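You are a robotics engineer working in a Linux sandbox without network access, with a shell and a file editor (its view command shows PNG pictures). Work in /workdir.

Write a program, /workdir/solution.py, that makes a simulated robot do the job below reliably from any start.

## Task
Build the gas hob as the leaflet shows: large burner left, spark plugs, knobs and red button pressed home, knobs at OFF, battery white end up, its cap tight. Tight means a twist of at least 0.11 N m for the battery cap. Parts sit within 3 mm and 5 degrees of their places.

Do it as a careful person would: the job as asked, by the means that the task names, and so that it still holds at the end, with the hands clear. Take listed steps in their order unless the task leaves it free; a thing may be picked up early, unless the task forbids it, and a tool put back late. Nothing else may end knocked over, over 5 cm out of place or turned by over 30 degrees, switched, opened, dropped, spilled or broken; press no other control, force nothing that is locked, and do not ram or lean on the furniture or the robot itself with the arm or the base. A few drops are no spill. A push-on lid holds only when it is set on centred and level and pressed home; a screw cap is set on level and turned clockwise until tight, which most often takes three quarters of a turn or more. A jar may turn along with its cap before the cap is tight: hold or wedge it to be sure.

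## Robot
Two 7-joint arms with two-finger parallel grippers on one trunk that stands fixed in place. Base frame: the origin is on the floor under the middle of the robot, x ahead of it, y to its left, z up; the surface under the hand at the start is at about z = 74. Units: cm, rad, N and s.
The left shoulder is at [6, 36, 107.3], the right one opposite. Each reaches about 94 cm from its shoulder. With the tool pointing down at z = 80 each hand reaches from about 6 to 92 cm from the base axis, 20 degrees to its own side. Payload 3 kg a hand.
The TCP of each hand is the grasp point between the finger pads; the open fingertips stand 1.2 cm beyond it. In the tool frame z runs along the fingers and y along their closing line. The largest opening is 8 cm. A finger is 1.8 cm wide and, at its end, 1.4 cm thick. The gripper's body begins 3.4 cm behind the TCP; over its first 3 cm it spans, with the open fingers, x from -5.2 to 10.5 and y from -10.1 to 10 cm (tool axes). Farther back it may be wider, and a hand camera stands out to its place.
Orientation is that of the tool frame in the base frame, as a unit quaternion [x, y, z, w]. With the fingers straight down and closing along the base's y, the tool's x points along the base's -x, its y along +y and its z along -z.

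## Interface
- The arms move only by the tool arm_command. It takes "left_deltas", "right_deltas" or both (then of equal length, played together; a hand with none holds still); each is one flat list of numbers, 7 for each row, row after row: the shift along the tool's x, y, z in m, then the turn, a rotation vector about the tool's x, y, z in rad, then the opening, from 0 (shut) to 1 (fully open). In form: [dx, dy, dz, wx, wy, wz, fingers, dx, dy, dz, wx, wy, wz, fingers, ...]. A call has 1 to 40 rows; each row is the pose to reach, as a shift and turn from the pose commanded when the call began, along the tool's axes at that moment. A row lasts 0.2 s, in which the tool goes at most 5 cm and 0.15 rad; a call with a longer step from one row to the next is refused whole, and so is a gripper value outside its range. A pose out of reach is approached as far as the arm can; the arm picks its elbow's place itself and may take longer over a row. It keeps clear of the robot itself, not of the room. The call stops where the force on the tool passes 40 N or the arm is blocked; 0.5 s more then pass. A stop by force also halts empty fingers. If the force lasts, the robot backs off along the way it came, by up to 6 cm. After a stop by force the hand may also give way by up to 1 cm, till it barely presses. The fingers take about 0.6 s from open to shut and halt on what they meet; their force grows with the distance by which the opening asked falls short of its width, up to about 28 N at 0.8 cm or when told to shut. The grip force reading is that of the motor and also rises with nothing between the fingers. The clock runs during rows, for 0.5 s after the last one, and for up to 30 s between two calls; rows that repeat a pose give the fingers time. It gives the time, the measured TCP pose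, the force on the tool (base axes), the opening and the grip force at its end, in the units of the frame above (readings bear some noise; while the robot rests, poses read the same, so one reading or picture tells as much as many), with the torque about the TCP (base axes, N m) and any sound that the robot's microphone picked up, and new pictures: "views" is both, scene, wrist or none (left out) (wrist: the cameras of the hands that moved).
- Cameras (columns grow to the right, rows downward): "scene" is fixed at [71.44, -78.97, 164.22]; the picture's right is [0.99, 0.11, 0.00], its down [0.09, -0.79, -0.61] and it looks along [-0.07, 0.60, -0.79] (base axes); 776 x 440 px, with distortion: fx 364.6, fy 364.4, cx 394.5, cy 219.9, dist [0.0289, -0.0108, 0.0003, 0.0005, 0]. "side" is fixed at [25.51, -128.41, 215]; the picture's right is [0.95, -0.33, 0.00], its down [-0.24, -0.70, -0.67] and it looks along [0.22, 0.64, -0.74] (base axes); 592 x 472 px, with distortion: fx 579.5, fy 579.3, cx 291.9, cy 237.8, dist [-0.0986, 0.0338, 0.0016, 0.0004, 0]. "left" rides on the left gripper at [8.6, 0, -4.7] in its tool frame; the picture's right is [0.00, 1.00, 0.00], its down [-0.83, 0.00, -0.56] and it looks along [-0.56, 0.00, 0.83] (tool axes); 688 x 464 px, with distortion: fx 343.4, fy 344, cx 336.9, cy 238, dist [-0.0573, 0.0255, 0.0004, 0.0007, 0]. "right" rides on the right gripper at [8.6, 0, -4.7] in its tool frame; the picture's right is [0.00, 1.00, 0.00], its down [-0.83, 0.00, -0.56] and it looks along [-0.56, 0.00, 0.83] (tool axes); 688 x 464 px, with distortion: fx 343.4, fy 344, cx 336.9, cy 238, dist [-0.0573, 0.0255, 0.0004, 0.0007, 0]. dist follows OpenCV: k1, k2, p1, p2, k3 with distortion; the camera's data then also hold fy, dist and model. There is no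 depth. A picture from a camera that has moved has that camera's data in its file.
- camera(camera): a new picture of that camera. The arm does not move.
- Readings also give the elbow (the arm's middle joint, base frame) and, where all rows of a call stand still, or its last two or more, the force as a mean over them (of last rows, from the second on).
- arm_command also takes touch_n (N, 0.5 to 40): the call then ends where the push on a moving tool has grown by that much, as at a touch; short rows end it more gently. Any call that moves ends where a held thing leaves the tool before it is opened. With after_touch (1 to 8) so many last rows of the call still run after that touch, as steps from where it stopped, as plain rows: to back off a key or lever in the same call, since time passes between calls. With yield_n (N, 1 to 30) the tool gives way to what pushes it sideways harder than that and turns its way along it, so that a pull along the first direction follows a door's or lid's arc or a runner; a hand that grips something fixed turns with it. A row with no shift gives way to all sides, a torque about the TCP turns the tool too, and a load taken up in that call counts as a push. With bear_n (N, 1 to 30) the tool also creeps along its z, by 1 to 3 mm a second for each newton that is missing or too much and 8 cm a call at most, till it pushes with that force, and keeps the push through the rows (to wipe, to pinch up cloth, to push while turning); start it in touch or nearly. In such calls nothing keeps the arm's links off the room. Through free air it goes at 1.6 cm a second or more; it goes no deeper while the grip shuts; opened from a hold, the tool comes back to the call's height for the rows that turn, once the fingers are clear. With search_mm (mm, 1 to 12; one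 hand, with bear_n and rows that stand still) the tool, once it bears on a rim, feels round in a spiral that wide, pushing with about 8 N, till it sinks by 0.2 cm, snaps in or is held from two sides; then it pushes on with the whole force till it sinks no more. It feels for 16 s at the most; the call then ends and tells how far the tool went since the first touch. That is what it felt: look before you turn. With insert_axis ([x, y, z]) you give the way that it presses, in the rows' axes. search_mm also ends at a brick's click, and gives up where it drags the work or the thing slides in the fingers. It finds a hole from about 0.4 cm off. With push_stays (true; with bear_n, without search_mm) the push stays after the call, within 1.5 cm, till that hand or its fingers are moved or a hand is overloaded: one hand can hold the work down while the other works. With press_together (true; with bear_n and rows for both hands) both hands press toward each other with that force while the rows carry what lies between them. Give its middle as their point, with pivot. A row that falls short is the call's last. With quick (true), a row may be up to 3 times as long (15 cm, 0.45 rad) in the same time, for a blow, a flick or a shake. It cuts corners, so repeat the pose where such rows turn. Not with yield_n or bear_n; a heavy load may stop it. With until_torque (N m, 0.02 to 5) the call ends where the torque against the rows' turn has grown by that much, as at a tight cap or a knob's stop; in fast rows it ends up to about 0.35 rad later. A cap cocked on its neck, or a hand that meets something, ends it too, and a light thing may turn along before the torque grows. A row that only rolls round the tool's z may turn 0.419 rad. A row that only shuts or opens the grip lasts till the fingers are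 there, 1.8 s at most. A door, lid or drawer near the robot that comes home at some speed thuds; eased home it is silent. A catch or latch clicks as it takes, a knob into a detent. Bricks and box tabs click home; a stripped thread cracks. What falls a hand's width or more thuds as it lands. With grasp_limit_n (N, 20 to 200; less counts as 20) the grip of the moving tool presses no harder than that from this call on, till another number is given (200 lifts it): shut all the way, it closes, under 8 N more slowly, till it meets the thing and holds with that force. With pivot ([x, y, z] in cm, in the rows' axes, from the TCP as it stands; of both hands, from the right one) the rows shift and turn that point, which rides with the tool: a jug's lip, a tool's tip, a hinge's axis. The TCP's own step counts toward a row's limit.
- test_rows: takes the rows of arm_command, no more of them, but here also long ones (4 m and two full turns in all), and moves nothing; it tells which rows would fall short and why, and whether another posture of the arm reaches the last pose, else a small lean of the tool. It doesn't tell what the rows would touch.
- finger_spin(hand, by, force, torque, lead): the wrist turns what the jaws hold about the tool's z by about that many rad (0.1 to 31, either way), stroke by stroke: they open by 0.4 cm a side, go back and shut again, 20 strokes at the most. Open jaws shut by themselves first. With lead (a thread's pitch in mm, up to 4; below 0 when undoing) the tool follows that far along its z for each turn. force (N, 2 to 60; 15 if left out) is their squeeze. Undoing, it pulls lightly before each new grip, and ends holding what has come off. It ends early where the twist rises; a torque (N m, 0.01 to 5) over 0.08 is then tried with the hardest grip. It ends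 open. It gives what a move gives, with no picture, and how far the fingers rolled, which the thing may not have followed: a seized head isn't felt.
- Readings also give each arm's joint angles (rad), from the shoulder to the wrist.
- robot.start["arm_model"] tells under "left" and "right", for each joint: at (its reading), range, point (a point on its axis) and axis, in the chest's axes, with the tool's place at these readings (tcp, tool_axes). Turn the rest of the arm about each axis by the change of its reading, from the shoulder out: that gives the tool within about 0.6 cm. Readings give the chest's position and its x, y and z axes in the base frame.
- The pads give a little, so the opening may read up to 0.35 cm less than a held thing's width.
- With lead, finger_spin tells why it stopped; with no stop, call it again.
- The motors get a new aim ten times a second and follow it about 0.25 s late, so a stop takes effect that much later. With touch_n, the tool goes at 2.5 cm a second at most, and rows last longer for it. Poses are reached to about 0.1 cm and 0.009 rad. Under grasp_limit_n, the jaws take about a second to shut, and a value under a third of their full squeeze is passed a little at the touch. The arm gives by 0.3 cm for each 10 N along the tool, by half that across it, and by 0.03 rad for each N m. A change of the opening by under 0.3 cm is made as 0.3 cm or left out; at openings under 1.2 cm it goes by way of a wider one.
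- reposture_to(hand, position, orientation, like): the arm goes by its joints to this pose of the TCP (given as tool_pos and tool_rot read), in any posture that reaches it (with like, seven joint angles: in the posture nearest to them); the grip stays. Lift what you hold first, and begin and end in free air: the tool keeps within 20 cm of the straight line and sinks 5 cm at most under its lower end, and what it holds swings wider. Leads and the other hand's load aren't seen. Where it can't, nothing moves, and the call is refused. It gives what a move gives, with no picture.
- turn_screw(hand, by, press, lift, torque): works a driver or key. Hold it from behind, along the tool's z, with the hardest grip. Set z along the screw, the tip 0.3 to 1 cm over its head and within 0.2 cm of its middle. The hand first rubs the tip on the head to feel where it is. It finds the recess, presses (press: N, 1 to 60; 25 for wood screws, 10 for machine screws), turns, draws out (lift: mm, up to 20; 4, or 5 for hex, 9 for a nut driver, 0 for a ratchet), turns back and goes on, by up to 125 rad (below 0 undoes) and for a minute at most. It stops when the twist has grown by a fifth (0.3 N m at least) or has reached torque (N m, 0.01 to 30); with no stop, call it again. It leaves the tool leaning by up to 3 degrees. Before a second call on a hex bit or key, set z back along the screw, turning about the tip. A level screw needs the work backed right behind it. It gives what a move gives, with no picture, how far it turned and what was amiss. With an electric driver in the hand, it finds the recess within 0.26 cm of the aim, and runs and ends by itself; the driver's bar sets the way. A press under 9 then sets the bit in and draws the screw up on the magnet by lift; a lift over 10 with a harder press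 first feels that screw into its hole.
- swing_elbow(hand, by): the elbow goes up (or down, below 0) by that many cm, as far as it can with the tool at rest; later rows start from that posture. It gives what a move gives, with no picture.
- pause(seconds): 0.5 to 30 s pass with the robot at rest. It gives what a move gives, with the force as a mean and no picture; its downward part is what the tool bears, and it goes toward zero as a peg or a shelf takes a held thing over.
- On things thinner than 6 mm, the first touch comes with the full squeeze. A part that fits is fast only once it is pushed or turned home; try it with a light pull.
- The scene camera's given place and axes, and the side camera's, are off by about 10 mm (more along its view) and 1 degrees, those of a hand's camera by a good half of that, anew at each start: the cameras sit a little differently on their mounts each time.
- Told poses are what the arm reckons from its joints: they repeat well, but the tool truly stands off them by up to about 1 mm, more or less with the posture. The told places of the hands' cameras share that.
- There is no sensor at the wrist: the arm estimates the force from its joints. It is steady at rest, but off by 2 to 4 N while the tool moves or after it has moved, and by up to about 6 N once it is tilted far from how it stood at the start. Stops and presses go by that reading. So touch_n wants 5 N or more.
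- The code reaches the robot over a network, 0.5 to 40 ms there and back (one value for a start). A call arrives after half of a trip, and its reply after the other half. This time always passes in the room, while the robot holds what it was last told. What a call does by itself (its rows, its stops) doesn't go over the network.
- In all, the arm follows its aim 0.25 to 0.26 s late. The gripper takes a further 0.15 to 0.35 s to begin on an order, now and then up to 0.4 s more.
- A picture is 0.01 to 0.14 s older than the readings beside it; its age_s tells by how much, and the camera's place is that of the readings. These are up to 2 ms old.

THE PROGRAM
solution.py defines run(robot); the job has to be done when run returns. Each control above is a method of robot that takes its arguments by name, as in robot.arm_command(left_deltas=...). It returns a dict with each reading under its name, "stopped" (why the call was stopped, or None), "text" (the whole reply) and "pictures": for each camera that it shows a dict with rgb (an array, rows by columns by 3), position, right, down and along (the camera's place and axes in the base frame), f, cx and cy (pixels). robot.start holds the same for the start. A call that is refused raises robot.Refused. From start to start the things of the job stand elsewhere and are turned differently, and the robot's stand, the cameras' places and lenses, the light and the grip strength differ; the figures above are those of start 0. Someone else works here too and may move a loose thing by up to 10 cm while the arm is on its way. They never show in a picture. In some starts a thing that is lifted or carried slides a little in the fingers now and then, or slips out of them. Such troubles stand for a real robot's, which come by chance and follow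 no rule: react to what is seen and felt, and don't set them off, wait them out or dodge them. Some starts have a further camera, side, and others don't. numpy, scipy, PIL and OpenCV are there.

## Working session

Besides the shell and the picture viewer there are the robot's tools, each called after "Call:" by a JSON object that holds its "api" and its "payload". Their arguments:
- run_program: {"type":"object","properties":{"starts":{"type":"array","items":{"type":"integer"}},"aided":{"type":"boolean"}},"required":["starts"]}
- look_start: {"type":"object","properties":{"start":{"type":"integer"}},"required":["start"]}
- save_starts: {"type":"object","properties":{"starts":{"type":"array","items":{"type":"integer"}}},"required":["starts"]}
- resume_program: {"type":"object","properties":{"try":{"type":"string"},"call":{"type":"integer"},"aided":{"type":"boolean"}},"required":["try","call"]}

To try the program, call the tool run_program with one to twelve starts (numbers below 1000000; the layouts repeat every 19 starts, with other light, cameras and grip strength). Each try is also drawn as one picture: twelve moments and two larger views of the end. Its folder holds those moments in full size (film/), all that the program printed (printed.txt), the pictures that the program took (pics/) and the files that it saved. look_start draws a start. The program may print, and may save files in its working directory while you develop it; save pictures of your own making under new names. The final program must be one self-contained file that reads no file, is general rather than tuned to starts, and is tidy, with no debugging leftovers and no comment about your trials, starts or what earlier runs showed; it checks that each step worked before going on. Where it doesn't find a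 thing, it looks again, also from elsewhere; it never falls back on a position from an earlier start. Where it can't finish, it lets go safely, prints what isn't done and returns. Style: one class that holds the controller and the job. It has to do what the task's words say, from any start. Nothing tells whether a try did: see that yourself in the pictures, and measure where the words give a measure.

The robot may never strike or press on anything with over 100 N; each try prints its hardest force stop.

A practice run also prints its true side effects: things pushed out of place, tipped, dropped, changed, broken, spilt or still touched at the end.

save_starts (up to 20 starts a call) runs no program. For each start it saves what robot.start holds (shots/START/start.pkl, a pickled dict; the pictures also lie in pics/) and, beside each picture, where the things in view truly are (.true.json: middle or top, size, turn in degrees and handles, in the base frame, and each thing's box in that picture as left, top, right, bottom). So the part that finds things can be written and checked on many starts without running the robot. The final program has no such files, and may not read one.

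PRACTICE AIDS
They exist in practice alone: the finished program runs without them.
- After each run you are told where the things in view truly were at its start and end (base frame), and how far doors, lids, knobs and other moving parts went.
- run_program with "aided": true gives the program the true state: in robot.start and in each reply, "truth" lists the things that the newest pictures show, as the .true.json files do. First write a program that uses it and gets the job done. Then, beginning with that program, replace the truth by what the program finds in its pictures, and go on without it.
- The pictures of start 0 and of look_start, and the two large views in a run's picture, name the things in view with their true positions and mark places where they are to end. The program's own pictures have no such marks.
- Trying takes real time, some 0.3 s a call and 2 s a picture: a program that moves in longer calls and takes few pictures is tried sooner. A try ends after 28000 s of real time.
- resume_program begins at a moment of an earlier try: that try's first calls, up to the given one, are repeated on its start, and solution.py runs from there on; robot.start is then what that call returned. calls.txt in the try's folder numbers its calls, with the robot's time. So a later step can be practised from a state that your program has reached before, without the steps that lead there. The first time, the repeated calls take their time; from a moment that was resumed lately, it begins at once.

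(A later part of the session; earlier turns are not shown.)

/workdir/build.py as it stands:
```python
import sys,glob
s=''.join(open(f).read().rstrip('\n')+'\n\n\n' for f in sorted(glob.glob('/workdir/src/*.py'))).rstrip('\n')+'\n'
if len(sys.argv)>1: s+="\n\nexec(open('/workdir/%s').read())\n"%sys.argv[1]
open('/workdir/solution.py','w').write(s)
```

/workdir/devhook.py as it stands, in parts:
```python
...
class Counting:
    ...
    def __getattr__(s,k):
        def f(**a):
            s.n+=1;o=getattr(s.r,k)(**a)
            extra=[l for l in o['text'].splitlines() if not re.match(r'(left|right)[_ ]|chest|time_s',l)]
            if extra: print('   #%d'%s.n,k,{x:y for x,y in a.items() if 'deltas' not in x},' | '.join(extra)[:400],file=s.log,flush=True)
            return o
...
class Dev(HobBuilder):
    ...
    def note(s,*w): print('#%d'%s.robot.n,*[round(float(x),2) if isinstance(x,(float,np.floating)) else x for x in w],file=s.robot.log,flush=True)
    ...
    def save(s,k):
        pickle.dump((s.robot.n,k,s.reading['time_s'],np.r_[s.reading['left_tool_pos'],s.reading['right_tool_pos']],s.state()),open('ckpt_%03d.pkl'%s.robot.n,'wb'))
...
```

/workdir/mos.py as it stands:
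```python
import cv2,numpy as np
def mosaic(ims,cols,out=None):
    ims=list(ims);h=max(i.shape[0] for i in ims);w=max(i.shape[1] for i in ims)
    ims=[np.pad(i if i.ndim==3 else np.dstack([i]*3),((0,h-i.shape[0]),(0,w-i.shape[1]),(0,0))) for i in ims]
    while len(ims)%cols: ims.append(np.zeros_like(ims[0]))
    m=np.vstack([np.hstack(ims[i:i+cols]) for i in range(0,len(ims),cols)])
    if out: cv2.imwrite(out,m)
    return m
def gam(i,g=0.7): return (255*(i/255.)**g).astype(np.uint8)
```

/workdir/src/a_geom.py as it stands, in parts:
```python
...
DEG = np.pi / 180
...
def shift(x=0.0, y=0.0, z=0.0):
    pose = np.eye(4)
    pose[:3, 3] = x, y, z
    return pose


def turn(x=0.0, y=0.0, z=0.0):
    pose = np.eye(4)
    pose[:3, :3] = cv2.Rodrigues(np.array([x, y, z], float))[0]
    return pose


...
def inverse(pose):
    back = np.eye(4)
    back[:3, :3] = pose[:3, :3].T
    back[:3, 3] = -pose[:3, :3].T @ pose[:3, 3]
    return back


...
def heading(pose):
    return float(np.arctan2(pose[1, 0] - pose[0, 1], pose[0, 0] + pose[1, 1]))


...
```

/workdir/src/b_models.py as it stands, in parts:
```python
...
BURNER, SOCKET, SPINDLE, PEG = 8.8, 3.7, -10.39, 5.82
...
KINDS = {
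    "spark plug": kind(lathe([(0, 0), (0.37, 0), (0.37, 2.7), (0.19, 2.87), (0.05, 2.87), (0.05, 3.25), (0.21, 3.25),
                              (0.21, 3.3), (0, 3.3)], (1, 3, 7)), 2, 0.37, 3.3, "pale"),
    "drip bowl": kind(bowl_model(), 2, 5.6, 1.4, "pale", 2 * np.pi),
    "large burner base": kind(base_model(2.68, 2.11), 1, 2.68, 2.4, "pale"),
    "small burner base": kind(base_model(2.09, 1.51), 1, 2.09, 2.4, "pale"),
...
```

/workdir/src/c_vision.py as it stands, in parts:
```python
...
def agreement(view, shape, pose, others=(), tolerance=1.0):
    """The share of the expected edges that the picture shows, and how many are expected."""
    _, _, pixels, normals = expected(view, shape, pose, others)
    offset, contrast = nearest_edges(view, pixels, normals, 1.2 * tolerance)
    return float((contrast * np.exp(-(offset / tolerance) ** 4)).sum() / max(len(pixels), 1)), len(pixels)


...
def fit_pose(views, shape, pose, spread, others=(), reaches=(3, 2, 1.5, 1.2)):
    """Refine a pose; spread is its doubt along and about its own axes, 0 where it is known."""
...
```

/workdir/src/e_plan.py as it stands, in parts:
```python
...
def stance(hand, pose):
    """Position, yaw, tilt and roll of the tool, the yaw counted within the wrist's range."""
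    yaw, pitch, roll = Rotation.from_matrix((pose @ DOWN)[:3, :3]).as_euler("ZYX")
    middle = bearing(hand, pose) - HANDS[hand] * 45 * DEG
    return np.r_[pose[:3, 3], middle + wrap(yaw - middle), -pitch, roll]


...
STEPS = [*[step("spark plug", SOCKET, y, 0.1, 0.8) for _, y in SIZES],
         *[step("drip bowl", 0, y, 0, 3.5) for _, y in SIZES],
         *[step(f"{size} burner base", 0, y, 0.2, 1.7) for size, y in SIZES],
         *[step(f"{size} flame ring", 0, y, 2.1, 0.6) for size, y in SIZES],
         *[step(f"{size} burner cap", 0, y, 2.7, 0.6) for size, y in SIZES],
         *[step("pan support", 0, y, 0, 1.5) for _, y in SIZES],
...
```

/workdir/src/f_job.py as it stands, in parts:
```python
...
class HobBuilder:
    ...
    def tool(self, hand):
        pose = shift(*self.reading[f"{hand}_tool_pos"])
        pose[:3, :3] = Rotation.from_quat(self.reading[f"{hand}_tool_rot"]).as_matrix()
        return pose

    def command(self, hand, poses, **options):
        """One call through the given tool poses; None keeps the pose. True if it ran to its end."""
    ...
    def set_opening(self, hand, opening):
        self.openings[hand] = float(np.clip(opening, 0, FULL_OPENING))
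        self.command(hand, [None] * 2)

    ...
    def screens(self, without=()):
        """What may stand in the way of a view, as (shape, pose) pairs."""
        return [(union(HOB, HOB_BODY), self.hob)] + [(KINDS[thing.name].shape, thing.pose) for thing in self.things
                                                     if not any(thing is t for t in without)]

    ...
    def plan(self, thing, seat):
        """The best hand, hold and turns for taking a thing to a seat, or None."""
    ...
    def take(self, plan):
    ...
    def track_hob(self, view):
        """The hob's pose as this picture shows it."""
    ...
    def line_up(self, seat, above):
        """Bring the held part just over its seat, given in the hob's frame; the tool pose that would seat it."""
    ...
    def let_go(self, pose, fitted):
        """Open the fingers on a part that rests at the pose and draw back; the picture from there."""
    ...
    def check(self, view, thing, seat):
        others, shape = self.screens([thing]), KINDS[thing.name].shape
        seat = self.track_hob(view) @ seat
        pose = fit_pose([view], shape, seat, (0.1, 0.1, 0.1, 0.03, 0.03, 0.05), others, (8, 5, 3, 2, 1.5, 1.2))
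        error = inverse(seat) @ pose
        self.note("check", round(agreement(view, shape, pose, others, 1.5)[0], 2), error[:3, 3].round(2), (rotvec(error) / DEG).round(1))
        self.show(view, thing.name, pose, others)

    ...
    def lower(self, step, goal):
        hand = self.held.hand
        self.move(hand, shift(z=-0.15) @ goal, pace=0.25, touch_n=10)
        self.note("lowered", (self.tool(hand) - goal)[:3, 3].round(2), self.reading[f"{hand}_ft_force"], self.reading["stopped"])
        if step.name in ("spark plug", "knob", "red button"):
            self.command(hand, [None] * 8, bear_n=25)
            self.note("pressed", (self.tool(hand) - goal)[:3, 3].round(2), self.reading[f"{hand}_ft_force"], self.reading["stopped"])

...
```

```bash
cd /workdir; cat src/f_job.py
```

```text
# ---------------------------------------------------------------- the job

TABLE = 74.0


class Setback(Exception):
    """A step did not go as meant; it may be tried again."""


class HobBuilder:
    def __init__(self, robot):
        self.robot, self.reading = robot, robot.start
        self.openings = dict.fromkeys(HANDS, FULL_OPENING)
        self.mounts = dict.fromkeys(HANDS, np.eye(4))
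        self.shades = {}
        self.hob = None
        self.things = []
        self.held = None
        self.bare = np.zeros(CELLS, bool)
        self.blocked = np.zeros(CELLS, np.uint8)

    # ------------------------------------------------------------ moving

    def tool(self, hand):
        pose = shift(*self.reading[f"{hand}_tool_pos"])
        pose[:3, :3] = Rotation.from_quat(self.reading[f"{hand}_tool_rot"]).as_matrix()
        return pose

    def command(self, hand, poses, **options):
        """One call through the given tool poses; None keeps the pose. True if it ran to its end."""
        back, rows = inverse(self.tool(hand)), []
        for pose in poses:
            change = np.eye(4) if pose is None else back @ pose
            rows += [*change[:3, 3] / 100, *rotvec(change), self.openings[hand] / FULL_OPENING]
        self.reading = self.robot.arm_command(**{f"{hand}_deltas": [float(value) for value in rows]}, **options)
        return not self.reading["stopped"]

    def move(self, hand, *poses, pace=4.5, **options):
        steps = route(hand, [self.tool(hand), *poses], pace)
        while len(steps) > 20:
            if not self.command(hand, steps[:20], **{k: v for k, v in options.items() if k != "views"}):
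                return False
            steps = route(hand, [self.tool(hand), steps[20]], pace) + steps[21:]
        return self.command(hand, steps + steps[-1:] * ("views" in options), **options)

    def set_opening(self, hand, opening):
        self.openings[hand] = float(np.clip(opening, 0, FULL_OPENING))
        self.command(hand, [None] * 2)

    def height_map(self, margin, without=(), hollow=None):
        """The top of everything known, widened by margin; hollow is a (pose, radius) to leave out."""
        heights = np.where(self.blocked, TABLE + 28, TABLE).astype(np.float32)
        skins = [moved(thing.pose, SKINS[thing.name]) for thing in self.things if not any(thing is t for t in without)]
        points = np.vstack(skins + [moved(self.hob, HOB_SKIN)])
        if hollow:
            points = points[np.linalg.norm(points[:, :2] - hollow[0][:2, 3], axis=1) > hollow[1]]
        np.maximum.at(heights, cell_of(points), points[:, 2].astype(np.float32))
        return grown(heights, margin / CELL)

    def travel(self, hand, goal, **options):
        """Go up, across and down to the goal, clear of everything known."""
        if np.linalg.norm(self.tool(other_hand(hand))[:3, 3] - self.rest_pose(other_hand(hand))[:3, 3]) > 3:
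            self.cross(other_hand(hand), self.rest_pose(other_hand(hand)))
        self.cross(hand, goal, **options)

    def cross(self, hand, goal, **options):
        start, heights = self.tool(hand), self.height_map(1.5)
        points = [BODY_SKIN, finger_skin(self.reading[f"{hand}_opening"], self.openings[hand])]
        if self.held and self.held.hand == hand:
            points.append(moved(self.held.pose, SKINS[self.held.name][::5]))
        points, ways = np.vstack(points), []
        for back in (0, 8, 16):
            middle = (stance(hand, start) + stance(hand, goal)) / 2 - [back, 0, 0, 0, 0, 0]
            corners = [start, shift(*middle[:3]) @ aim(*middle[3:]), goal]
            safe = max(pose[2, 3] - headroom(heights, pose, points) for pose in route(hand, corners, 1.5)) + 2
            ways.append((-safe - back / 4, [shift(z=max(safe - pose[2, 3], 0)) @ pose for pose in corners]))
        if not self.move(hand, *best_of(ways)[1], goal, **options):
            raise Setback(f"the {hand} arm was stopped on its way: {self.reading['stopped']}")

    @staticmethod
    def rest_pose(hand):
        return shift(36, 36 * HANDS[hand], 112) @ aim()

    # ------------------------------------------------------------ seeing

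    def view(self, hand):
        """The hand camera's picture of the last reply."""
        view = make_view(self.reading["pictures"][hand])
        view.hand, view.tool, view.opening = hand, view.told @ inverse(MOUNT), self.reading[f"{hand}_opening"]
        return self.mounted(view)

    def mounted(self, view):
        view.pose = view.told @ self.mounts[view.hand]
        view.screens = [(finger_screen(view.opening + k), view.tool) for k in ([0] if view.hand in self.shades else [-2, 2])]
        view.clear = clear_pixels(view)
        if view.hand in self.shades:
            view.tints = tints_of(view, self.shades[view.hand])
        return view

    def look(self, hand, pose):
        self.travel(hand, pose, views="wrist")
        return self.view(hand)

    def look_at(self, hand, point, distance, yaw, tilt):
        """Look at a point or, where the arm cannot, at the nearest one that it can."""
        heights = self.height_map(2)
        for dx, dy in sorted(itertools.product(range(-24, 25, 3), repeat=2), key=lambda d: np.hypot(*d)):
            pose = looking(np.add(point, [dx, dy, 0]), distance, yaw, tilt)
            if strain(hand, pose) < np.inf and headroom(heights, pose, np.vstack([BODY_SKIN, finger_skin(8)])) > 1:
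                return self.look(hand, pose)
        raise Setback("there is no place to look from")

    def screens(self, without=()):
        """What may stand in the way of a view, as (shape, pose) pairs."""
        return [(union(HOB, HOB_BODY), self.hob)] + [(KINDS[thing.name].shape, thing.pose) for thing in self.things
                                                     if not any(thing is t for t in without)]

    def locate_hob(self):
        """Find the hob from high above."""
        for hand, x in (("right", 54), ("left", 48), ("right", 62)):
            other = other_hand(hand)
            self.move(other, shift(z=max(112 - self.tool(other)[2, 3], 0)) @ self.tool(other), self.rest_pose(other))
            self.move(hand, shift(z=max(112 - self.tool(hand)[2, 3], 0)) @ self.tool(hand),
                      shift(x, 5 * HANDS[hand], 114) @ aim(0, -10 * DEG), views="wrist")
            score, pose = find_hob(self.view(hand), flat(x + 14, 0, TABLE + PLATE), 24, np.arange(-24, 25, 2) * DEG, (-2, 0, 2))
            if score > 0.55:
                self.hob = flat(*pose[:2, 3], TABLE + PLATE, heading(pose))
                return
        raise Setback("the hob was not found")

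    def calibrate(self, hand):
        """Learn how the hand's camera sits on its mount from views of the hob."""
        side, views = HANDS[hand], []
        for x, y, distance, yaw, tilt in ((-3, 4, 28, 0, -10), (-3, 5, 24, -60, -10), (-6, 4, 19, 0, 20),
                                          (-6, 5, 19, 30, -30), (-6, 5, 19, 85, 15), (-4, 4, 24, 150, -10)):
            views.append(self.look_at(hand, moved(self.hob, [x, side * y, 0]), distance, -side * yaw * DEG, tilt * DEG))
        mount, self.hob = calibration(views, self.hob, self.mounted, self.mounts)
        self.shades[hand] = table_shade(self.mounted(views[0]), self.hob)

    def survey_views(self, hand):
        side, (x, y) = HANDS[hand], self.hob[:2, 3]
        return [self.look_at(hand, (x + dx, y + side * dy, TABLE), 36, 0, -20 * DEG)
                for dx, dy in ((-22, 10), (-16, 38), (6, 42))]

    def sightings(self, view, known):
        """Things on the table that the picture shows beside the known (name, pose) pairs."""
        pixels = np.stack(np.meshgrid(*map(np.arange, view.clear.shape[::-1])), axis=-1)
        open_table = grown(self.blocked, 2)[cell_of(at_height(view, pixels, TABLE))].reshape(view.clear.shape) == 0
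        explained = silhouette(view, union(HOB, HOB_BODY), self.hob)
        for name, pose in known:
            explained |= silhouette(view, KINDS[name].shape, pose)
        mask = open_table & (view.tints != TINTS["table"]) & (view.clear > 0) & (grown(explained, 4) == 0)
        return things_in(view, mask, TABLE, [(HOB_BODY, self.hob)], [name for name in KINDS if name != "spark plug"])

    def survey(self, views):
        for view in views:
            self.bare |= bare_cells(view, TABLE)
        self.blocked = cv2.morphologyEx((~self.bare).astype(np.uint8), cv2.MORPH_OPEN, np.ones((53, 53)))
        found = []
        for view in views:
            found += self.sightings(view, [(name, pose) for score, name, pose in distinct(found) if score > 0.87])
        self.things = [Record(name=name, pose=pose, fitted=False) for _, name, pose in distinct(found)]
        for block in [thing for thing in self.things if thing.name == "block"]:
            self.things += [Record(name="spark plug", pose=block.pose @ shift(0, y, 0.44), fitted=False) for y in (-3.58, 3.58)]
        front = np.nonzero(self.bare.sum(axis=1) > 100)[0].min()
        self.blocked[:front + 8] = 0
        near = np.abs(moved(inverse(self.hob), cell_points(TABLE))[..., :2] + [1.5, 0]) < [18, 23]
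        self.blocked[near.all(axis=-1)] = 0

    # ------------------------------------------------------------ planning

    def fit_costs(self, hand, name, hold, pose, maps):
        """The cheapest (cost, variant of the pose) for the hand at a part, given the tight and the wide height map."""
        fingers, options = finger_skin(hold.ready, hold.width), [(np.inf, None)]
        tries = sorted(((strain(hand, variant @ hold.pose), k, variant) for k, variant in enumerate(variants(name, pose))))
        for cost, _, variant in tries:
            if cost >= min(option[0] for option in options):
                break
            tool = variant @ hold.pose
            for heights, body, penalty in zip(maps, (0.15, 0.4, 0.8), (np.inf, 1.5, 0.5)):
                if headroom(heights, tool, fingers) < 0.02 or headroom(heights, tool, BODY_SKIN) < body:
                    cost += penalty
                    break
            options.append((cost + max(strain(hand, shift(z=9) @ tool) - 9, 0), variant))
        return min(options, key=lambda option: option[0])

    def maps_at(self, name, pose, without):
        hollow = None if name in ("drip bowl", "pan support") else (pose, KINDS[name].radius + 0.35)
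        return [self.height_map(margin, without, hollow) for margin in (0.25, 0.5, 1.0)]

    def plan(self, thing, seat):
        """The best hand, hold and turns for taking a thing to a seat, or None."""
        here, there = self.maps_at(thing.name, thing.pose, [thing]), self.maps_at(thing.name, seat, [thing])
        best = Record(cost=np.inf)
        for hold in sorted(HOLDS[thing.name], key=lambda hold: hold.cost):
            for hand in HANDS:
                if hold.cost < best.cost:
                    taking, source = self.fit_costs(hand, thing.name, hold, thing.pose, here)
                    if hold.cost + taking < best.cost:
                        setting, goal = self.fit_costs(hand, thing.name, hold, seat, there)
                        if hold.cost + taking + setting < best.cost:
                            best = Record(cost=hold.cost + taking + setting, thing=thing, hand=hand, hold=hold,
                                          source=source, goal=goal)
        return best if best.cost < np.inf else None

    # ------------------------------------------------------------ taking and setting down

    def settle(self, hand, pose, tolerance=0.025):
        """Make up for what the arm falls short of a pose."""
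        for _ in range(3):
            error = inverse(self.tool(hand)) @ pose
            self.note("settle", error[:3, 3].round(2), (rotvec(error) / DEG).round(1))
            if np.hypot(*error[:2, 3]) < tolerance and abs(error[2, 3]) < 2 * tolerance:
                break
            self.command(hand, [pose])

    def close_look(self, view, thing):
        """The pose of a loose thing in a picture from near by, or None if it is not there."""
        if thing.name == "spark plug":
            block = next(other for other in self.things if other.name == "block")
            pose = self.close_look(view, block)
            if pose is None:
                return None
            for plug in self.things:
                if plug.name == "spark plug" and apart(plug.pose, block.pose) < 4.2:
                    plug.pose = pose @ inverse(block.pose) @ plug.pose
            block.pose = pose
        others = self.screens([thing])
        if thing.name == "spark plug":
            pose = fit_pose([view], KINDS[thing.name].shape, thing.pose, (0.05, 0.05, 0, 0, 0, 0), others, (3, 2, 1.5))
            score = likeness(view, thing.name, pose, others)
        else:
            score, pose = search(view, thing.name, thing.pose[:3, 3], 1.0, others)
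        self.note("close look", round(score, 2), (pose - thing.pose)[:3, 3].round(2), round(wrap(heading(pose) - heading(thing.pose)) / DEG))
        self.show(view, thing.name, pose, others)
        return pose if score > 0.4 else None

    def take(self, plan):
        hand, thing, hold = plan.hand, plan.thing, plan.hold
        self.openings[hand] = hold.ready
        view = self.look(hand, shift(z=9) @ plan.source @ hold.pose)
        pose = self.close_look(view, thing)
        if pose is None:
            raise Setback(f"the {thing.name} is not where it was")
        thing.pose, period = pose, KINDS[thing.name].period
        turned = wrap(heading(pose) - heading(plan.source), period) if period else 0
        if abs(turned) > 6 * DEG:
            raise Setback(f"the {thing.name} has turned")
        source = flat(*pose[:3, 3], heading(plan.source) + turned)
        grasp = source @ hold.pose
        clear = max(KINDS[thing.name].height + FINGERTIP - hold.pose[2, 3], 0) + 0.6
        self.move(hand, shift(z=clear + 1) @ grasp, shift(z=clear) @ grasp)
        self.settle(hand, shift(z=clear) @ grasp, 0.08)
        if not self.move(hand, grasp, pace=0.5, touch_n=10):
            raise Setback(f"the hand met something at the {thing.name}")
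        self.settle(hand, grasp, 0.05)
        self.set_opening(hand, hold.grip)
        self.note("gripped", self.reading[f"{hand}_opening"], self.reading[f"{hand}_gripper_force"], self.reading[f"{hand}_ft_force"])
        if abs(self.reading[f"{hand}_opening"] - hold.width + 0.1) > 0.45:
            raise Setback(f"the {thing.name} was missed")
        pose = inverse(self.tool(hand)) @ source
        pose[1, 3] = inverse(hold.pose)[1, 3]
        self.things = [other for other in self.things if other is not thing]
        self.held = Record(name=thing.name, hand=hand, hold=hold, pose=pose)
        self.move(hand, shift(z=2) @ grasp, pace=1.0)

    def track_held(self, view):
        """Measure how the part lies in the fingers."""
        held, shape = self.held, KINDS[self.held.name].shape
        x = solve(lambda x: [(view, view.pose, shape, view.tool @ twist(x) @ held.pose, ())], np.zeros(6),
                  (0.1, 0.03, 0.02, 0.01, 0.05, 0.03), (8, 5, 3, 2, 1.5, 1.2))
        held.pose = twist(x) @ held.pose
        score = agreement(view, shape, view.tool @ held.pose, tolerance=1.5)[0]
        self.note("held", round(score, 2), x[:3].round(2), (x[3:] / DEG).round(1))
        self.show(view, held.name, view.tool @ held.pose, ())
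        return score

    def track_hob(self, view):
        """The hob's pose as this picture shows it."""
        others = self.screens()[1:]
        if self.held:
            others.append((KINDS[self.held.name].shape, view.tool @ self.held.pose))
        pose = fit_pose([view], HOB, self.hob, (0.1, 0.1, 0.01, 0, 0, 0.003), others, (6, 4, 2.5, 1.5, 1.2))
        score, count = agreement(view, HOB, pose, others, 1.5)
        self.note("hob", round(score, 2), count, (pose - self.hob)[:3, 3].round(2), round((heading(pose) - heading(self.hob)) / DEG, 2))
        return pose

    def line_up(self, seat, above):
        """Bring the held part just over its seat, given in the hob's frame; the tool pose that would seat it."""
        hand, hob = self.held.hand, self.hob
        for _ in range(3):
            view = self.look(hand, shift(z=above + 0.8) @ hob @ seat @ inverse(self.held.pose))
            self.track_held(view)
            hob = self.track_hob(view)
            goal = hob @ seat @ inverse(self.held.pose)
            if apart(goal, view.tool) < 0.4:
                break
        self.command(hand, [shift(z=above + 0.5) @ goal, shift(z=above + 0.2) @ goal])
        self.settle(hand, shift(z=above + 0.2) @ goal)
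        return goal

    def let_go(self, pose, fitted):
        """Open the fingers on a part that rests at the pose and draw back; the picture from there."""
        held, self.held = self.held, None
        self.things.append(Record(name=held.name, pose=pose, fitted=fitted))
        self.set_opening(held.hand, held.hold.ready)
        tool = self.tool(held.hand)
        self.move(held.hand, shift(z=2) @ tool, shift(z=8) @ tool, pace=2.5, views="wrist")
        return self.view(held.hand)

    def check(self, view, thing, seat):
        others, shape = self.screens([thing]), KINDS[thing.name].shape
        seat = self.track_hob(view) @ seat
        pose = fit_pose([view], shape, seat, (0.1, 0.1, 0.1, 0.03, 0.03, 0.05), others, (8, 5, 3, 2, 1.5, 1.2))
        error = inverse(seat) @ pose
        self.note("check", round(agreement(view, shape, pose, others, 1.5)[0], 2), error[:3, 3].round(2), (rotvec(error) / DEG).round(1))
        self.show(view, thing.name, pose, others)

    def fit_part(self, step):
        seat = self.hob @ step.seat
        plans = [self.plan(thing, seat) for thing in self.things if thing.name == step.name and not thing.fitted]
        plan = min(filter(None, plans), key=lambda plan: plan.cost + 0.01 * apart(plan.source, plan.goal))
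        hand = plan.hand
        self.note("plan", hand, round(plan.cost, 2), *[(stance(hand, p @ plan.hold.pose) * [1, 1, 1, 57.3, 57.3, 57.3]).round(0) for p in (plan.source, plan.goal)])
        self.take(plan)
        seat = inverse(self.hob) @ plan.goal
        goal = self.line_up(seat, step.above)
        self.lower(step, goal)
        view = self.let_go(self.hob @ seat, True)
        self.check(view, self.things[-1], seat)

    def lower(self, step, goal):
        hand = self.held.hand
        self.move(hand, shift(z=-0.15) @ goal, pace=0.25, touch_n=10)
        self.note("lowered", (self.tool(hand) - goal)[:3, 3].round(2), self.reading[f"{hand}_ft_force"], self.reading["stopped"])
        if step.name in ("spark plug", "knob", "red button"):
            self.command(hand, [None] * 8, bear_n=25)
            self.note("pressed", (self.tool(hand) - goal)[:3, 3].round(2), self.reading[f"{hand}_ft_force"], self.reading["stopped"])

    def note(self, *words):
        pass

    def show(self, *words):
        pass


def other_hand(hand):
    return "left" if hand == "right" else "right"
```

```bash
cd /workdir; cat x1.py; cat sh.py; cat dev.py; ls runs; ls runs/014_start20 | head -50; cat runs/014_start20/log.txt
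```

```text
for k in (15,14):
    b.save(k);b.fit_part(STEPS[k])
b.save(16)
step=STEPS[16];seat=b.hob@shift(SPINDLE,0,-2.9)
t=[t for t in b.things if t.name=='battery'][0];plan=b.plan(t,seat);h=plan.hand
b.note('plan',h,plan.cost,*[(stance(h, p @ plan.hold.pose) * [1, 1, 1, 57.3, 57.3, 57.3]).round(0) for p in (plan.source, plan.goal)])
b.take(plan);seat=inverse(b.hob)@plan.goal
goal=b.line_up(seat,3.5);b.lower(step,goal)
view=b.let_go(b.hob@seat,True)
hob=b.track_hob(view);sh=KINDS['battery'].shape;o=b.screens([b.things[-1]])
for z in np.arange(-5,-2.4,.2):
    P=fit_pose([view],sh,hob@shift(SPINDLE,0,z),(.02,.02,.1,0,0,0),o);b.note(z,(inverse(hob)@P)[2,3],agreement(view,sh,P,o))
b.save(17)
import sys,glob,cv2,re
from mos import mosaic
d=glob.glob('runs/%s*'%sys.argv[1])[0];a,b=(int(sys.argv[2]),int(sys.argv[3])) if len(sys.argv)>3 else (0,9999)
F=sorted((int(f.split('_')[-2]),int(f.split('_')[-1][:-4]),f) for f in glob.glob(d+'/show_*.png'))
I=[cv2.imread(f) for n,_,f in F if a<=n<=b];mosaic(I,min(6,len(I)),'v/a.png')
import pickle,glob,json,sys,os
for _f in sorted(glob.glob('/workdir/src/*.py')): exec(open(_f).read())
from mos import mosaic,gam
exec(open('/workdir/devold.py').read())
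def reload_view(run,n):
    p,r,st=pickle.load(open(glob.glob('/workdir/runs/%s*/view_%03d.pkl'%(run,n))[0],'rb'))
    b=HobBuilder(Record(start=r));p['rgb']=cv2.imdecode(p['rgb'],1)
    for f in('bare','blocked'): st[f]=np.unpackbits(st[f]).reshape(CELLS).astype(bool if f=='bare' else np.uint8)
    b.__dict__.update(st);b.note=print
    h=min(HANDS,key=lambda h:np.linalg.norm(np.array(r[h+'_tool_pos'])-p['position']));r['pictures']={h:p}
    v=b.view(h);v.raw=p['rgb'];return b,v
002_start4
003_start4
004_start4
005_start4
006_start0
006_start1
006_start2
006_start3
007_start12
007_start15
007_start16
007_start5
007_start7
008_start19
008_start20
008_start31
009_start20
010_start20
011_start20
012_start20
013_start20
014_start20
calls.txt
ckpt_222.pkl
ckpt_239.pkl
film
film.png
log.txt
pics
printed.txt
show_223_1.png
show_231_2.png
show_239_3.png
solution.py
view_223.pkl
view_231.pkl
view_239.pkl
#222 plan right 0.78 [ 49.  18.  76. 121.  -0.   0.] [59. -9. 83. -5. -0.  0.]
   #223 arm_command {'views': 'wrist'} stops so far: 1, the hardest at 40 N
#223 close look 0.78 [ 0.   -0.04  0.  ] -1
   #224 arm_command {} stops so far: 1, the hardest at 40 N
#224 settle [ 0.07 -0.02 -0.04] [ 0.1 -0.1 -0. ]
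   #225 arm_command {'touch_n': 10} stops so far: 1, the hardest at 40 N
#225 settle [-0.05 -0.06 -0.  ] [ 0.1 -0.1 -0. ]
   #226 arm_command {} stops so far: 1, the hardest at 40 N
#226 settle [-0.03  0.08  0.  ] [ 0.1 -0.1 -0. ]
   #227 arm_command {} stops so far: 1, the hardest at 40 N
#227 settle [ 0.08 -0.06 -0.01] [ 0.1 -0.1 -0. ]
   #228 arm_command {} stops so far: 1, the hardest at 40 N
   #229 arm_command {} stops so far: 1, the hardest at 40 N
#229 gripped 1.25 30.1 [-0.1, 0.4, 0.5]
   #230 arm_command {} stops so far: 1, the hardest at 40 N
   #231 arm_command {'views': 'wrist'} stops so far: 1, the hardest at 40 N
#231 held 0.87 [0.05 0.01 0.01] [-0.  -0.4 -0.2]
#231 hob 0.68 239 [ 0.02 -0.14 -0.  ] 0.06
   #232 arm_command {} stops so far: 1, the hardest at 40 N
#232 settle [ 0.02 -0.05  0.  ] [ 0.1  0.  -0.1]
   #233 arm_command {} stops so far: 1, the hardest at 40 N
#233 settle [ 0.02 -0.04  0.  ] [ 0.1  0.  -0.1]
   #234 arm_command {} stops so far: 1, the hardest at 40 N
#234 settle [0.03 0.11 0.01] [ 0.1  0.  -0.1]
   #235 arm_command {} stops so far: 1, the hardest at 40 N
   #236 arm_command {'touch_n': 10} stops so far: 1, the hardest at 40 N
#236 lowered [0.03 0.02 0.15] [-2.7, -0.6, 5.5] None
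   #237 arm_command {'bear_n': 25} heard: snap | stops so far: 1, the hardest at 40 N
#237 pressed [-0.04 -0.01  0.06] [-10.2, -5.9, 24.1] None
   #238 arm_command {} stops so far: 1, the hardest at 40 N
   #239 arm_command {'views': 'wrist'} stops so far: 1, the hardest at 40 N
#239 hob 0.74 274 [ 0.03 -0.16 -0.  ] 0.15
#239 check 0.79 [-0.04  0.01  0.07] [ 0.2 -0.3  0.3]
```

View /workdir/start0/pics/000_scene.png

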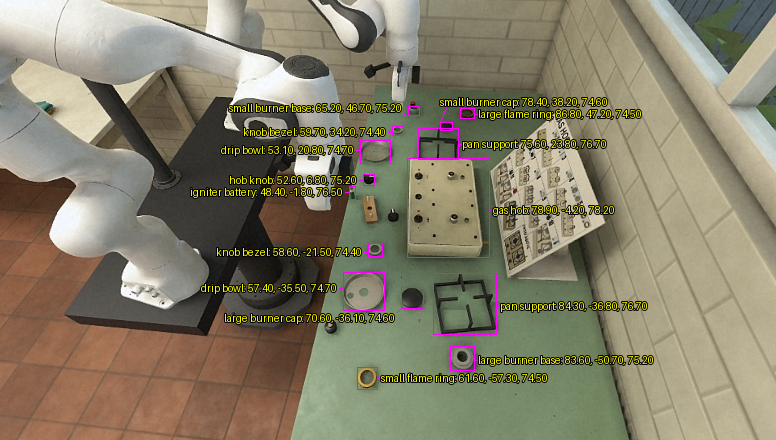

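```bash
cd /workdir; sed -i "s/r'(left|right)\[_ \]|chest|time_s'/r'(left|right)[_ ]|chest|time_s|stops so far'/" devhook.py; grep -n "stops so" devhook.py
cat > x1.py <<'E'
step=STEPS[16];seat=b.hob@shift(SPINDLE,0,-2.9)
t=[t for t in b.things if t.name=='battery'][0];plan=b.plan(t,seat);h=plan.hand
b.note('plan',h,plan.cost,*[(stance(h, p @ plan.hold.pose) * [1, 1, 1, 57.3, 57.3, 57.3]).round(0) for p in (plan.source, plan.goal)])
b.take(plan);seat=inverse(b.hob)@plan.goal
goal=b.line_up(seat,3.5);b.lower(step,goal)
view=b.let_go(b.hob@seat,True)
hob=b.track_hob(view);sh=KINDS['battery'].shape;o=b.screens([b.things[-1]])
for z in np.arange(-5,-2.4,.2):
    P=fit_pose([view],sh,hob@shift(SPINDLE,0,z),(.02,.02,.1,0,0,0),o);b.note(z,(inverse(hob)@P)[2,3],agreement(view,sh,P,o))
b.save(17)
E
echo '{"ckpt":"/workdir/runs/014_start20/ckpt_239.pkl","script":"x1.py"}' > cfg.json; python3 build.py devhook.py
```

```text
10:            extra=[l for l in o['text'].splitlines() if not re.match(r'(left|right)[_ ]|chest|time_s|stops so far',l)]
```

Call:
{"api": "resume_program", "payload": {"try": "014_start20", "call": 239}}

```text
start 20: the program ran to its end; ended at 499 s after 17 calls; force stops 0; side effects: none; picture: runs/015_start20/film.png
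truly, at the start (base frame, cm): gas hob middle [68.8, -1.0, 78.2], turned -95.0 degrees; drip bowl middle [55.5, 28.9, 74.7], turned -91.0 degrees; large burner base middle [85.9, -52.9, 75.2], turned -134.0 degrees; large flame ring middle [76.1, 45.2, 74.5], turned 129.0 degrees; large burner cap middle [57.7, -49.1, 74.6], turned 70.0 degrees; pan support middle [78.5, 29.0, 76.7], turned 169.0 degrees; knob bezel middle [48.1, 39.6, 74.4], turned 13.0 degrees; drip bowl middle [60.0, -28.8, 74.7], turned 97.0 degrees; small burner base middle [62.3, 50.3, 75.2], turned -37.0 degrees; small flame ring middle [67.4, -44.3, 74.5], turned 15.0 degrees; small burner cap middle [62.6, 42.9, 74.6], turned -4.0 degrees; pan support middle [83.0, -35.7, 76.7], turned 152.0 degrees; knob bezel middle [48.0, -22.0, 74.4], turned 12.0 degrees; igniter battery middle [44.7, 7.3, 76.5], turned 122.0 degrees; hob knob middle [48.7, 18.3, 75.2], turned 30.0 degrees; spark plug middle [49.5, -4.1, 76.1], turned -89.0 degrees
truly, at the end (base frame, cm): gas hob middle [68.8, -1.0, 78.2], turned -95.0 degrees; drip bowl middle [71.2, 7.7, 80.9], turned -94.0 degrees; large burner base middle [71.1, 7.7, 81.6], turned -80.0 degrees; large flame ring middle [71.2, 7.7, 82.9], turned 125.0 degrees; large burner cap middle [71.2, 7.7, 83.5], turned 125.0 degrees; pan support middle [71.2, 7.7, 82.9], turned 175.0 degrees; knob bezel middle [60.8, 8.5, 80.6], turned -7.0 degrees; drip bowl middle [69.7, -9.9, 80.9], turned -95.0 degrees; small burner base middle [69.7, -9.9, 81.6], turned -117.0 degrees; small flame ring middle [69.8, -9.8, 82.9], turned 55.0 degrees; small burner cap middle [69.8, -9.7, 83.5], turned -39.0 degrees; pan support middle [69.7, -9.9, 82.9], turned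 175.0 degrees; knob bezel middle [59.4, -9.2, 80.6], turned 8.0 degrees; igniter battery middle [60.0, -0.3, 78.9], turned 144.0 degrees; hob knob middle [59.3, -9.1, 82.3], turned -94.0 degrees; hob knob middle [51.7, -15.1, 75.2], turned 34.0 degrees
```

```bash
cd /workdir; cat runs/015_start20/log.txt; python3 sh.py 015
```

```text
#239 plan left 0.86 [ 45.   7.  79. -30.  -0.   0.] [60. -0. 82. -5. -0.  0.]
#241 close look 0.79 [-0.01  0.14  0.  ] 0
#242 settle [-0.02 -0.04 -0.03] [0.1 0.1 0.2]
#243 settle [ 0.01  0.09 -0.02] [-0.3 -0.1 -0.3]
#244 settle [ 0.05 -0.06  0.08] [-0.3 -0.1 -0.3]
#245 settle [-0.07 -0.02 -0.05] [0.3 0.2 0.3]
#247 gripped 1.28 30.1 [-2.2, -1.8, 1.3]
#249 held 0.85 [ 0.09 -0.    0.01] [ 0.4 -1.6  0. ]
#249 hob 0.74 308 [-0.    0.01  0.01] 0.05
#250 settle [-0.04  0.    0.04] [0.2 0.1 0.1]
#251 settle [-0.04  0.01 -0.01] [0.2 0.1 0.1]
#252 settle [ 0.08  0.02 -0.02] [-0.1 -0.1 -0.3]
#254 lowered [-0.02 -0.06 -0.15] [-1.9, -0.1, -1.6] None
#256 hob 0.78 365 [0.02 0.02 0.01] 0.04
#256 -5.0 -5.01 (0.408984472356417, 20)
#256 -4.8 -4.81 (0.27386767356729574, 42)
#256 -4.6 -4.63 (0.4798228883377162, 47)
#256 -4.4 -4.38 (0.34133301194548815, 66)
#256 -4.2 -4.17 (0.507487849754521, 69)
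#256 -4.0 -3.9 (0.8033904520199955, 72)
#256 -3.8 -3.87 (0.8143779677322326, 74)
#256 -3.6 -3.83 (0.8078852489338704, 74)
#256 -3.4 -3.43 (0.41558847751303307, 85)
#256 -3.2 -3.23 (0.3689882771936304, 101)
#256 -3.0 -3.0 (0.45270595607881003, 103)
#256 -2.8 -2.75 (0.4599696742478631, 107)
#256 -2.6 -2.68 (0.46230799231429326, 108)
```

View /workdir/runs/015_start20/film.png

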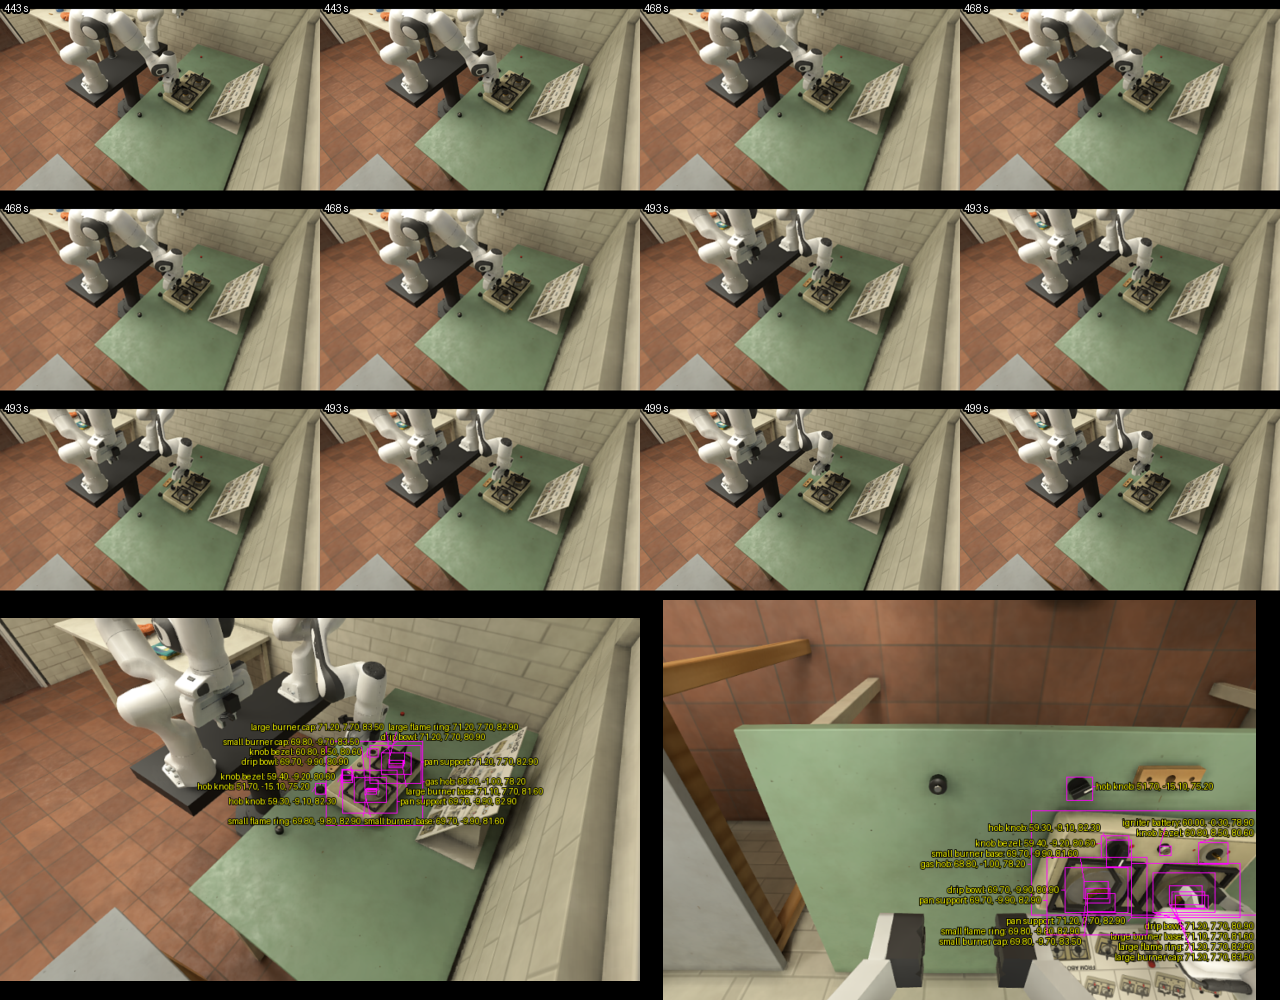

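```bash
cd /workdir
cat > x1.py <<'E'
step=STEPS[17];seat=b.hob@step.seat
t=[t for t in b.things if t.name=='battery cap'][0]
for x in b.things:
    if x.name=='battery': x.pose=b.hob@shift(SPINDLE,0,-3.8)
plan=b.plan(t,seat);h=plan.hand
b.note('plan',h,plan.cost,*[(stance(h, p @ plan.hold.pose) * [1, 1, 1, 57.3, 57.3, 57.3]).round(0) for p in (plan.source, plan.goal)])
b.take(plan);seat=inverse(b.hob)@plan.goal
goal=b.line_up(seat,1.3);b.lower(step,goal)
b.goal=goal
b.save(17)
def st(): 
    r=b.reading;b.note((b.tool(h)-goal)[:3,3].round(2),round(heading(b.tool(h)@inverse(goal))/DEG),r[h+'_ft_force'],r[h+'_moment'],r[h+'_opening'],r['stopped'])
st()
b.command(h,[None]*4,bear_n=5);st()
b.save(17)
print(b.reading['text'])
b.reading=b.robot.finger_spin(hand=h,by=10,force=20,torque=0.16,lead=2);st()
print(b.reading['text'])
view=b.let_go(b.hob@seat,True)
b.check(view,b.things[-1],seat)
b.save(18)
E
echo '{"ckpt":"/workdir/runs/015_start20/ckpt_256.pkl","script":"x1.py"}' > cfg.json; ls runs/015_start20
```

```text
calls.txt
ckpt_256.pkl
film
film.png
log.txt
pics
printed.txt
show_241_1.png
show_249_2.png
solution.py
view_241.pkl
view_249.pkl
view_256.pkl
```

Call:
{"api": "resume_program", "payload": {"try": "015_start20", "call": 256}}

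```text
start 20: the program ran to its end; ended at 576 s after 16 calls; force stops 0; side effects: none; picture: runs/016_start20/film.png
truly, at the start (base frame, cm): gas hob middle [68.8, -1.0, 78.2], turned -95.0 degrees; drip bowl middle [55.5, 28.9, 74.7], turned -91.0 degrees; large burner base middle [85.9, -52.9, 75.2], turned -134.0 degrees; large flame ring middle [76.1, 45.2, 74.5], turned 129.0 degrees; large burner cap middle [57.7, -49.1, 74.6], turned 70.0 degrees; pan support middle [78.5, 29.0, 76.7], turned 169.0 degrees; knob bezel middle [48.1, 39.6, 74.4], turned 13.0 degrees; drip bowl middle [60.0, -28.8, 74.7], turned 97.0 degrees; small burner base middle [62.3, 50.3, 75.2], turned -37.0 degrees; small flame ring middle [67.4, -44.3, 74.5], turned 15.0 degrees; small burner cap middle [62.6, 42.9, 74.6], turned -4.0 degrees; pan support middle [83.0, -35.7, 76.7], turned 152.0 degrees; knob bezel middle [48.0, -22.0, 74.4], turned 12.0 degrees; igniter battery middle [44.7, 7.3, 76.5], turned 122.0 degrees; hob knob middle [48.7, 18.3, 75.2], turned 30.0 degrees; spark plug middle [49.5, -4.1, 76.1], turned -89.0 degrees
truly, at the end (base frame, cm): gas hob middle [68.8, -1.0, 78.2], turned -95.0 degrees; drip bowl middle [71.2, 7.7, 80.9], turned -94.0 degrees; large burner base middle [71.1, 7.7, 81.6], turned -80.0 degrees; large flame ring middle [71.2, 7.7, 82.9], turned 125.0 degrees; large burner cap middle [71.2, 7.7, 83.5], turned 125.0 degrees; pan support middle [71.2, 7.7, 82.9], turned 175.0 degrees; knob bezel middle [60.8, 8.5, 80.6], turned -7.0 degrees; drip bowl middle [69.7, -9.9, 80.9], turned -95.0 degrees; small burner base middle [69.7, -9.9, 81.6], turned -117.0 degrees; small flame ring middle [69.8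, -9.8, 82.9], turned 55.0 degrees; small burner cap middle [69.8, -9.7, 83.5], turned -39.0 degrees; pan support middle [69.6, -9.9, 82.9], turned 175.0 degrees; knob bezel middle [59.4, -9.2, 80.6], turned 8.0 degrees; igniter battery middle [60.0, -0.3, 78.9], turned 144.0 degrees; hob knob middle [59.3, -9.1, 82.3], turned -94.0 degrees; spark plug middle [73.4, -10.2, 81.9], turned -79.0 degrees
time_s: 521.2
left_tool_pos: [35.72, 35.84, 111.97]
left_tool_rot: [0.0, 1.0, 0.0, 0.004]
left_ft_force: [-2.2, 1.1, 1.2]
left_mean force: [-2.19, 1.13, 1.24]
left_moment: [-0.14, -0.18, 0.11]
left_opening: 2.78
left_gripper_force: 0.2
left_joint angles: [0.482, -0.923, -0.374, 2.669, -0.304, 1.365, 0.311]
left_elbow: [-10.78, 48.18, 132.49]
right_tool_pos: [60.13, -0.39, 82.66]
right_tool_rot: [0.039, 0.999, 0.004, -0.012]
right_ft_force: [-2.3, -2.7, 5.7]
right_mean force: [-1.98, -2.52, 5.03]
right_moment: [0.02, -0.01, 0.0]
right_opening: 2.88
right_gripper_force: 30.3
right_joint angles: [0.23, 0.681, 0.377, 1.801, -0.321, 0.737, 0.852]
right_elbow: [30.49, -27.18, 127.0]
right joints allow a turn about the tool's z of: [1.92, -4.887]
chest position: [0.01, -0.01, 107.29]
chest axes: [[1.0, 0.0, 0.0002], [0.0, 1.0, 0.0], [-0.0002, 0.0, 1.0]]
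stops so far: 1, the hardest at 40 N
time_s: 573.5
left_tool_pos: [35.74, 35.84, 111.96]
left_tool_rot: [0.0, 1.0, 0.0, 0.004]
left_ft_force: [-2.1, -1.3, 0.3]
left_mean force: [-2.06, -1.28, 0.31]
left_moment: [0.1, -0.46, 0.08]
left_opening: 2.78
left_gripper_force: 0.0
left_joint angles: [0.48, -0.923, -0.374, 2.669, -0.302, 1.365, 0.309]
left_elbow: [-10.91, 48.21, 132.51]
right_tool_pos: [60.12, -0.41, 82.46]
right_tool_rot: [-0.079, 0.997, 0.011, -0.014]
right_ft_force: [0.6, -0.4, -0.5]
right_mean force: [0.31, -0.2, -0.52]
right_moment: [0.07, -0.15, -0.06]
right_opening: 4.5
right_gripper_force: 0.1
right_joint angles: [0.45, 0.646, 0.136, 1.812, -0.073, 0.705, 0.456]
right_elbow: [28.48, -23.89, 127.6]
chest position: [0.03, -0.01, 107.29]
chest axes: [[1.0, 0.0, 0.0], [0.0, 1.0, 0.0], [0.0, 0.0, 1.0]]
stops so far: 1, the hardest at 40 N
fingers rolled: 10.001
strokes: 7
```

```bash
cd /workdir; cat runs/016_start20/log.txt; cat runs/016_start20/printed.txt; python3 sh.py 016
```

```text
#256 plan right 0.89 [ 51. -39.  76.   0.  -0.   0.] [60. -0. 82. -5. -0.  0.]
#258 close look 0.84 [-0.03 -0.18  0.  ] 0
#259 settle [-0.01 -0.    0.01] [-0.1 -0.  -0. ]
#260 settle [ 0.02 -0.03  0.03] [-0.1 -0.   0.1]
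#261 gripped 2.88 30.1 [0.0, 0.3, -1.2]
#263 held 0.87 [-0.04  0.   -0.01] [ 0.1 -1.4  0. ]
#263 hob 0.77 239 [ 0.08 -0.14 -0.  ] 0.11
#264 settle [ 0.05  0.01 -0.06] [-0.4 -0.1 -0.2]
#265 settle [-0.01 -0.    0.06] [ 0.4  0.  -0.1]
#266 settle [ 0.01 -0.   -0.05] [-0.4 -0.1  0.2]
   #268 arm_command {'touch_n': 10} stopped in row 6 (right hand): the force on the tool changed by as much as was asked; the commanded pose now lies on the row's line, as far along as the tool got
#268 lowered [-0.01  0.    0.34] [0.4, -1.2, -0.5] stopped in row 6 (right hand): the force on the tool changed by as much as was asked; the commanded pose now lies on the row's line, as far along as the tool got
#268 [-0.01  0.    0.34] 0 [0.4, -1.2, -0.5] [0.04, -0.06, 0.0] 2.88 stopped in row 6 (right hand): the force on the tool changed by as much as was asked; the commanded pose now lies on the row's line, as far along as the tool got
#269 [-0.01  0.    0.34] 0 [-2.3, -2.7, 5.7] [0.02, -0.01, 0.0] 2.88 None
   #270 finger_spin {'hand': 'right', 'by': 10, 'force': 20, 'torque': 0.16, 'lead': 2} fingers rolled: 10.001 | strokes: 7
#270 [-0.02 -0.02  0.14] 13 [0.6, -0.4, -0.5] [0.07, -0.15, -0.06] 4.5 None
#272 hob 0.83 293 [ 0.08 -0.13 -0.  ] 0.05
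#272 check 0.9 [ 0.01 -0.02  0.06] [ 0.  -0.6 -0. ]
time_s: 521.2
left_tool_pos: [35.72, 35.84, 111.97]
left_tool_rot: [0.0, 1.0, 0.0, 0.004]
left_ft_force: [-2.2, 1.1, 1.2]
left_mean force: [-2.19, 1.13, 1.24]
left_moment: [-0.14, -0.18, 0.11]
left_opening: 2.78
left_gripper_force: 0.2
left_joint angles: [0.482, -0.923, -0.374, 2.669, -0.304, 1.365, 0.311]
left_elbow: [-10.78, 48.18, 132.49]
right_tool_pos: [60.13, -0.39, 82.66]
right_tool_rot: [0.039, 0.999, 0.004, -0.012]
right_ft_force: [-2.3, -2.7, 5.7]
right_mean force: [-1.98, -2.52, 5.03]
right_moment: [0.02, -0.01, 0.0]
right_opening: 2.88
right_gripper_force: 30.3
right_joint angles: [0.23, 0.681, 0.377, 1.801, -0.321, 0.737, 0.852]
right_elbow: [30.49, -27.18, 127.0]
right joints allow a turn about the tool's z of: [1.92, -4.887]
chest position: [0.01, -0.01, 107.29]
chest axes: [[1.0, 0.0, 0.0002], [0.0, 1.0, 0.0], [-0.0002, 0.0, 1.0]]
stops so far: 1, the hardest at 40 N
time_s: 573.5
left_tool_pos: [35.74, 35.84, 111.96]
left_tool_rot: [0.0, 1.0, 0.0, 0.004]
left_ft_force: [-2.1, -1.3, 0.3]
left_mean force: [-2.06, -1.28, 0.31]
left_moment: [0.1, -0.46, 0.08]
left_opening: 2.78
left_gripper_force: 0.0
left_joint angles: [0.48, -0.923, -0.374, 2.669, -0.302, 1.365, 0.309]
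left_elbow: [-10.91, 48.21, 132.51]
right_tool_pos: [60.12, -0.41, 82.46]
right_tool_rot: [-0.079, 0.997, 0.011, -0.014]
right_ft_force: [0.6, -0.4, -0.5]
right_mean force: [0.31, -0.2, -0.52]
right_moment: [0.07, -0.15, -0.06]
right_opening: 4.5
right_gripper_force: 0.1
right_joint angles: [0.45, 0.646, 0.136, 1.812, -0.073, 0.705, 0.456]
right_elbow: [28.48, -23.89, 127.6]
chest position: [0.03, -0.01, 107.29]
chest axes: [[1.0, 0.0, 0.0], [0.0, 1.0, 0.0], [0.0, 0.0, 1.0]]
stops so far: 1, the hardest at 40 N
fingers rolled: 10.001
strokes: 7
```

```bash
cd /workdir; ls runs/016_start20; cat > x1.py <<'E'
h='right';goal=b.goal
def st(*a): 
    r=b.reading;b.note(*a,(b.tool(h)-goal)[:3,3].round(2),round(heading(b.tool(h)@inverse(goal))/DEG),r[h+'_ft_force'],r[h+'_moment'],r[h+'_opening'],r['stopped'])
tot=0
for s in range(8):
    for k in range(4):
        T=b.tool(h)
        ok=b.command(h,[T@turn(z=a) for a in (.1,.2,.3,.4,.4)],bear_n=8,until_torque=0.3);tot+=.4;st(round(tot,1))
        if not ok: break
    if not ok: break
    b.set_opening(h,4.2);T=b.tool(h)
    b.command(h,[T@turn(z=a) for a in (-.4,-.8,-1.2,-1.6)]);b.set_opening(h,0);st('regrip')
E
echo '{"ckpt":"/workdir/runs/016_start20/ckpt_269.pkl","script":"x1.py"}' > cfg.json
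```

```text
calls.txt
ckpt_268.pkl
ckpt_269.pkl
ckpt_272.pkl
film
film.png
log.txt
pics
printed.txt
show_258_1.png
show_263_2.png
show_272_3.png
solution.py
view_258.pkl
view_263.pkl
view_272.pkl
```

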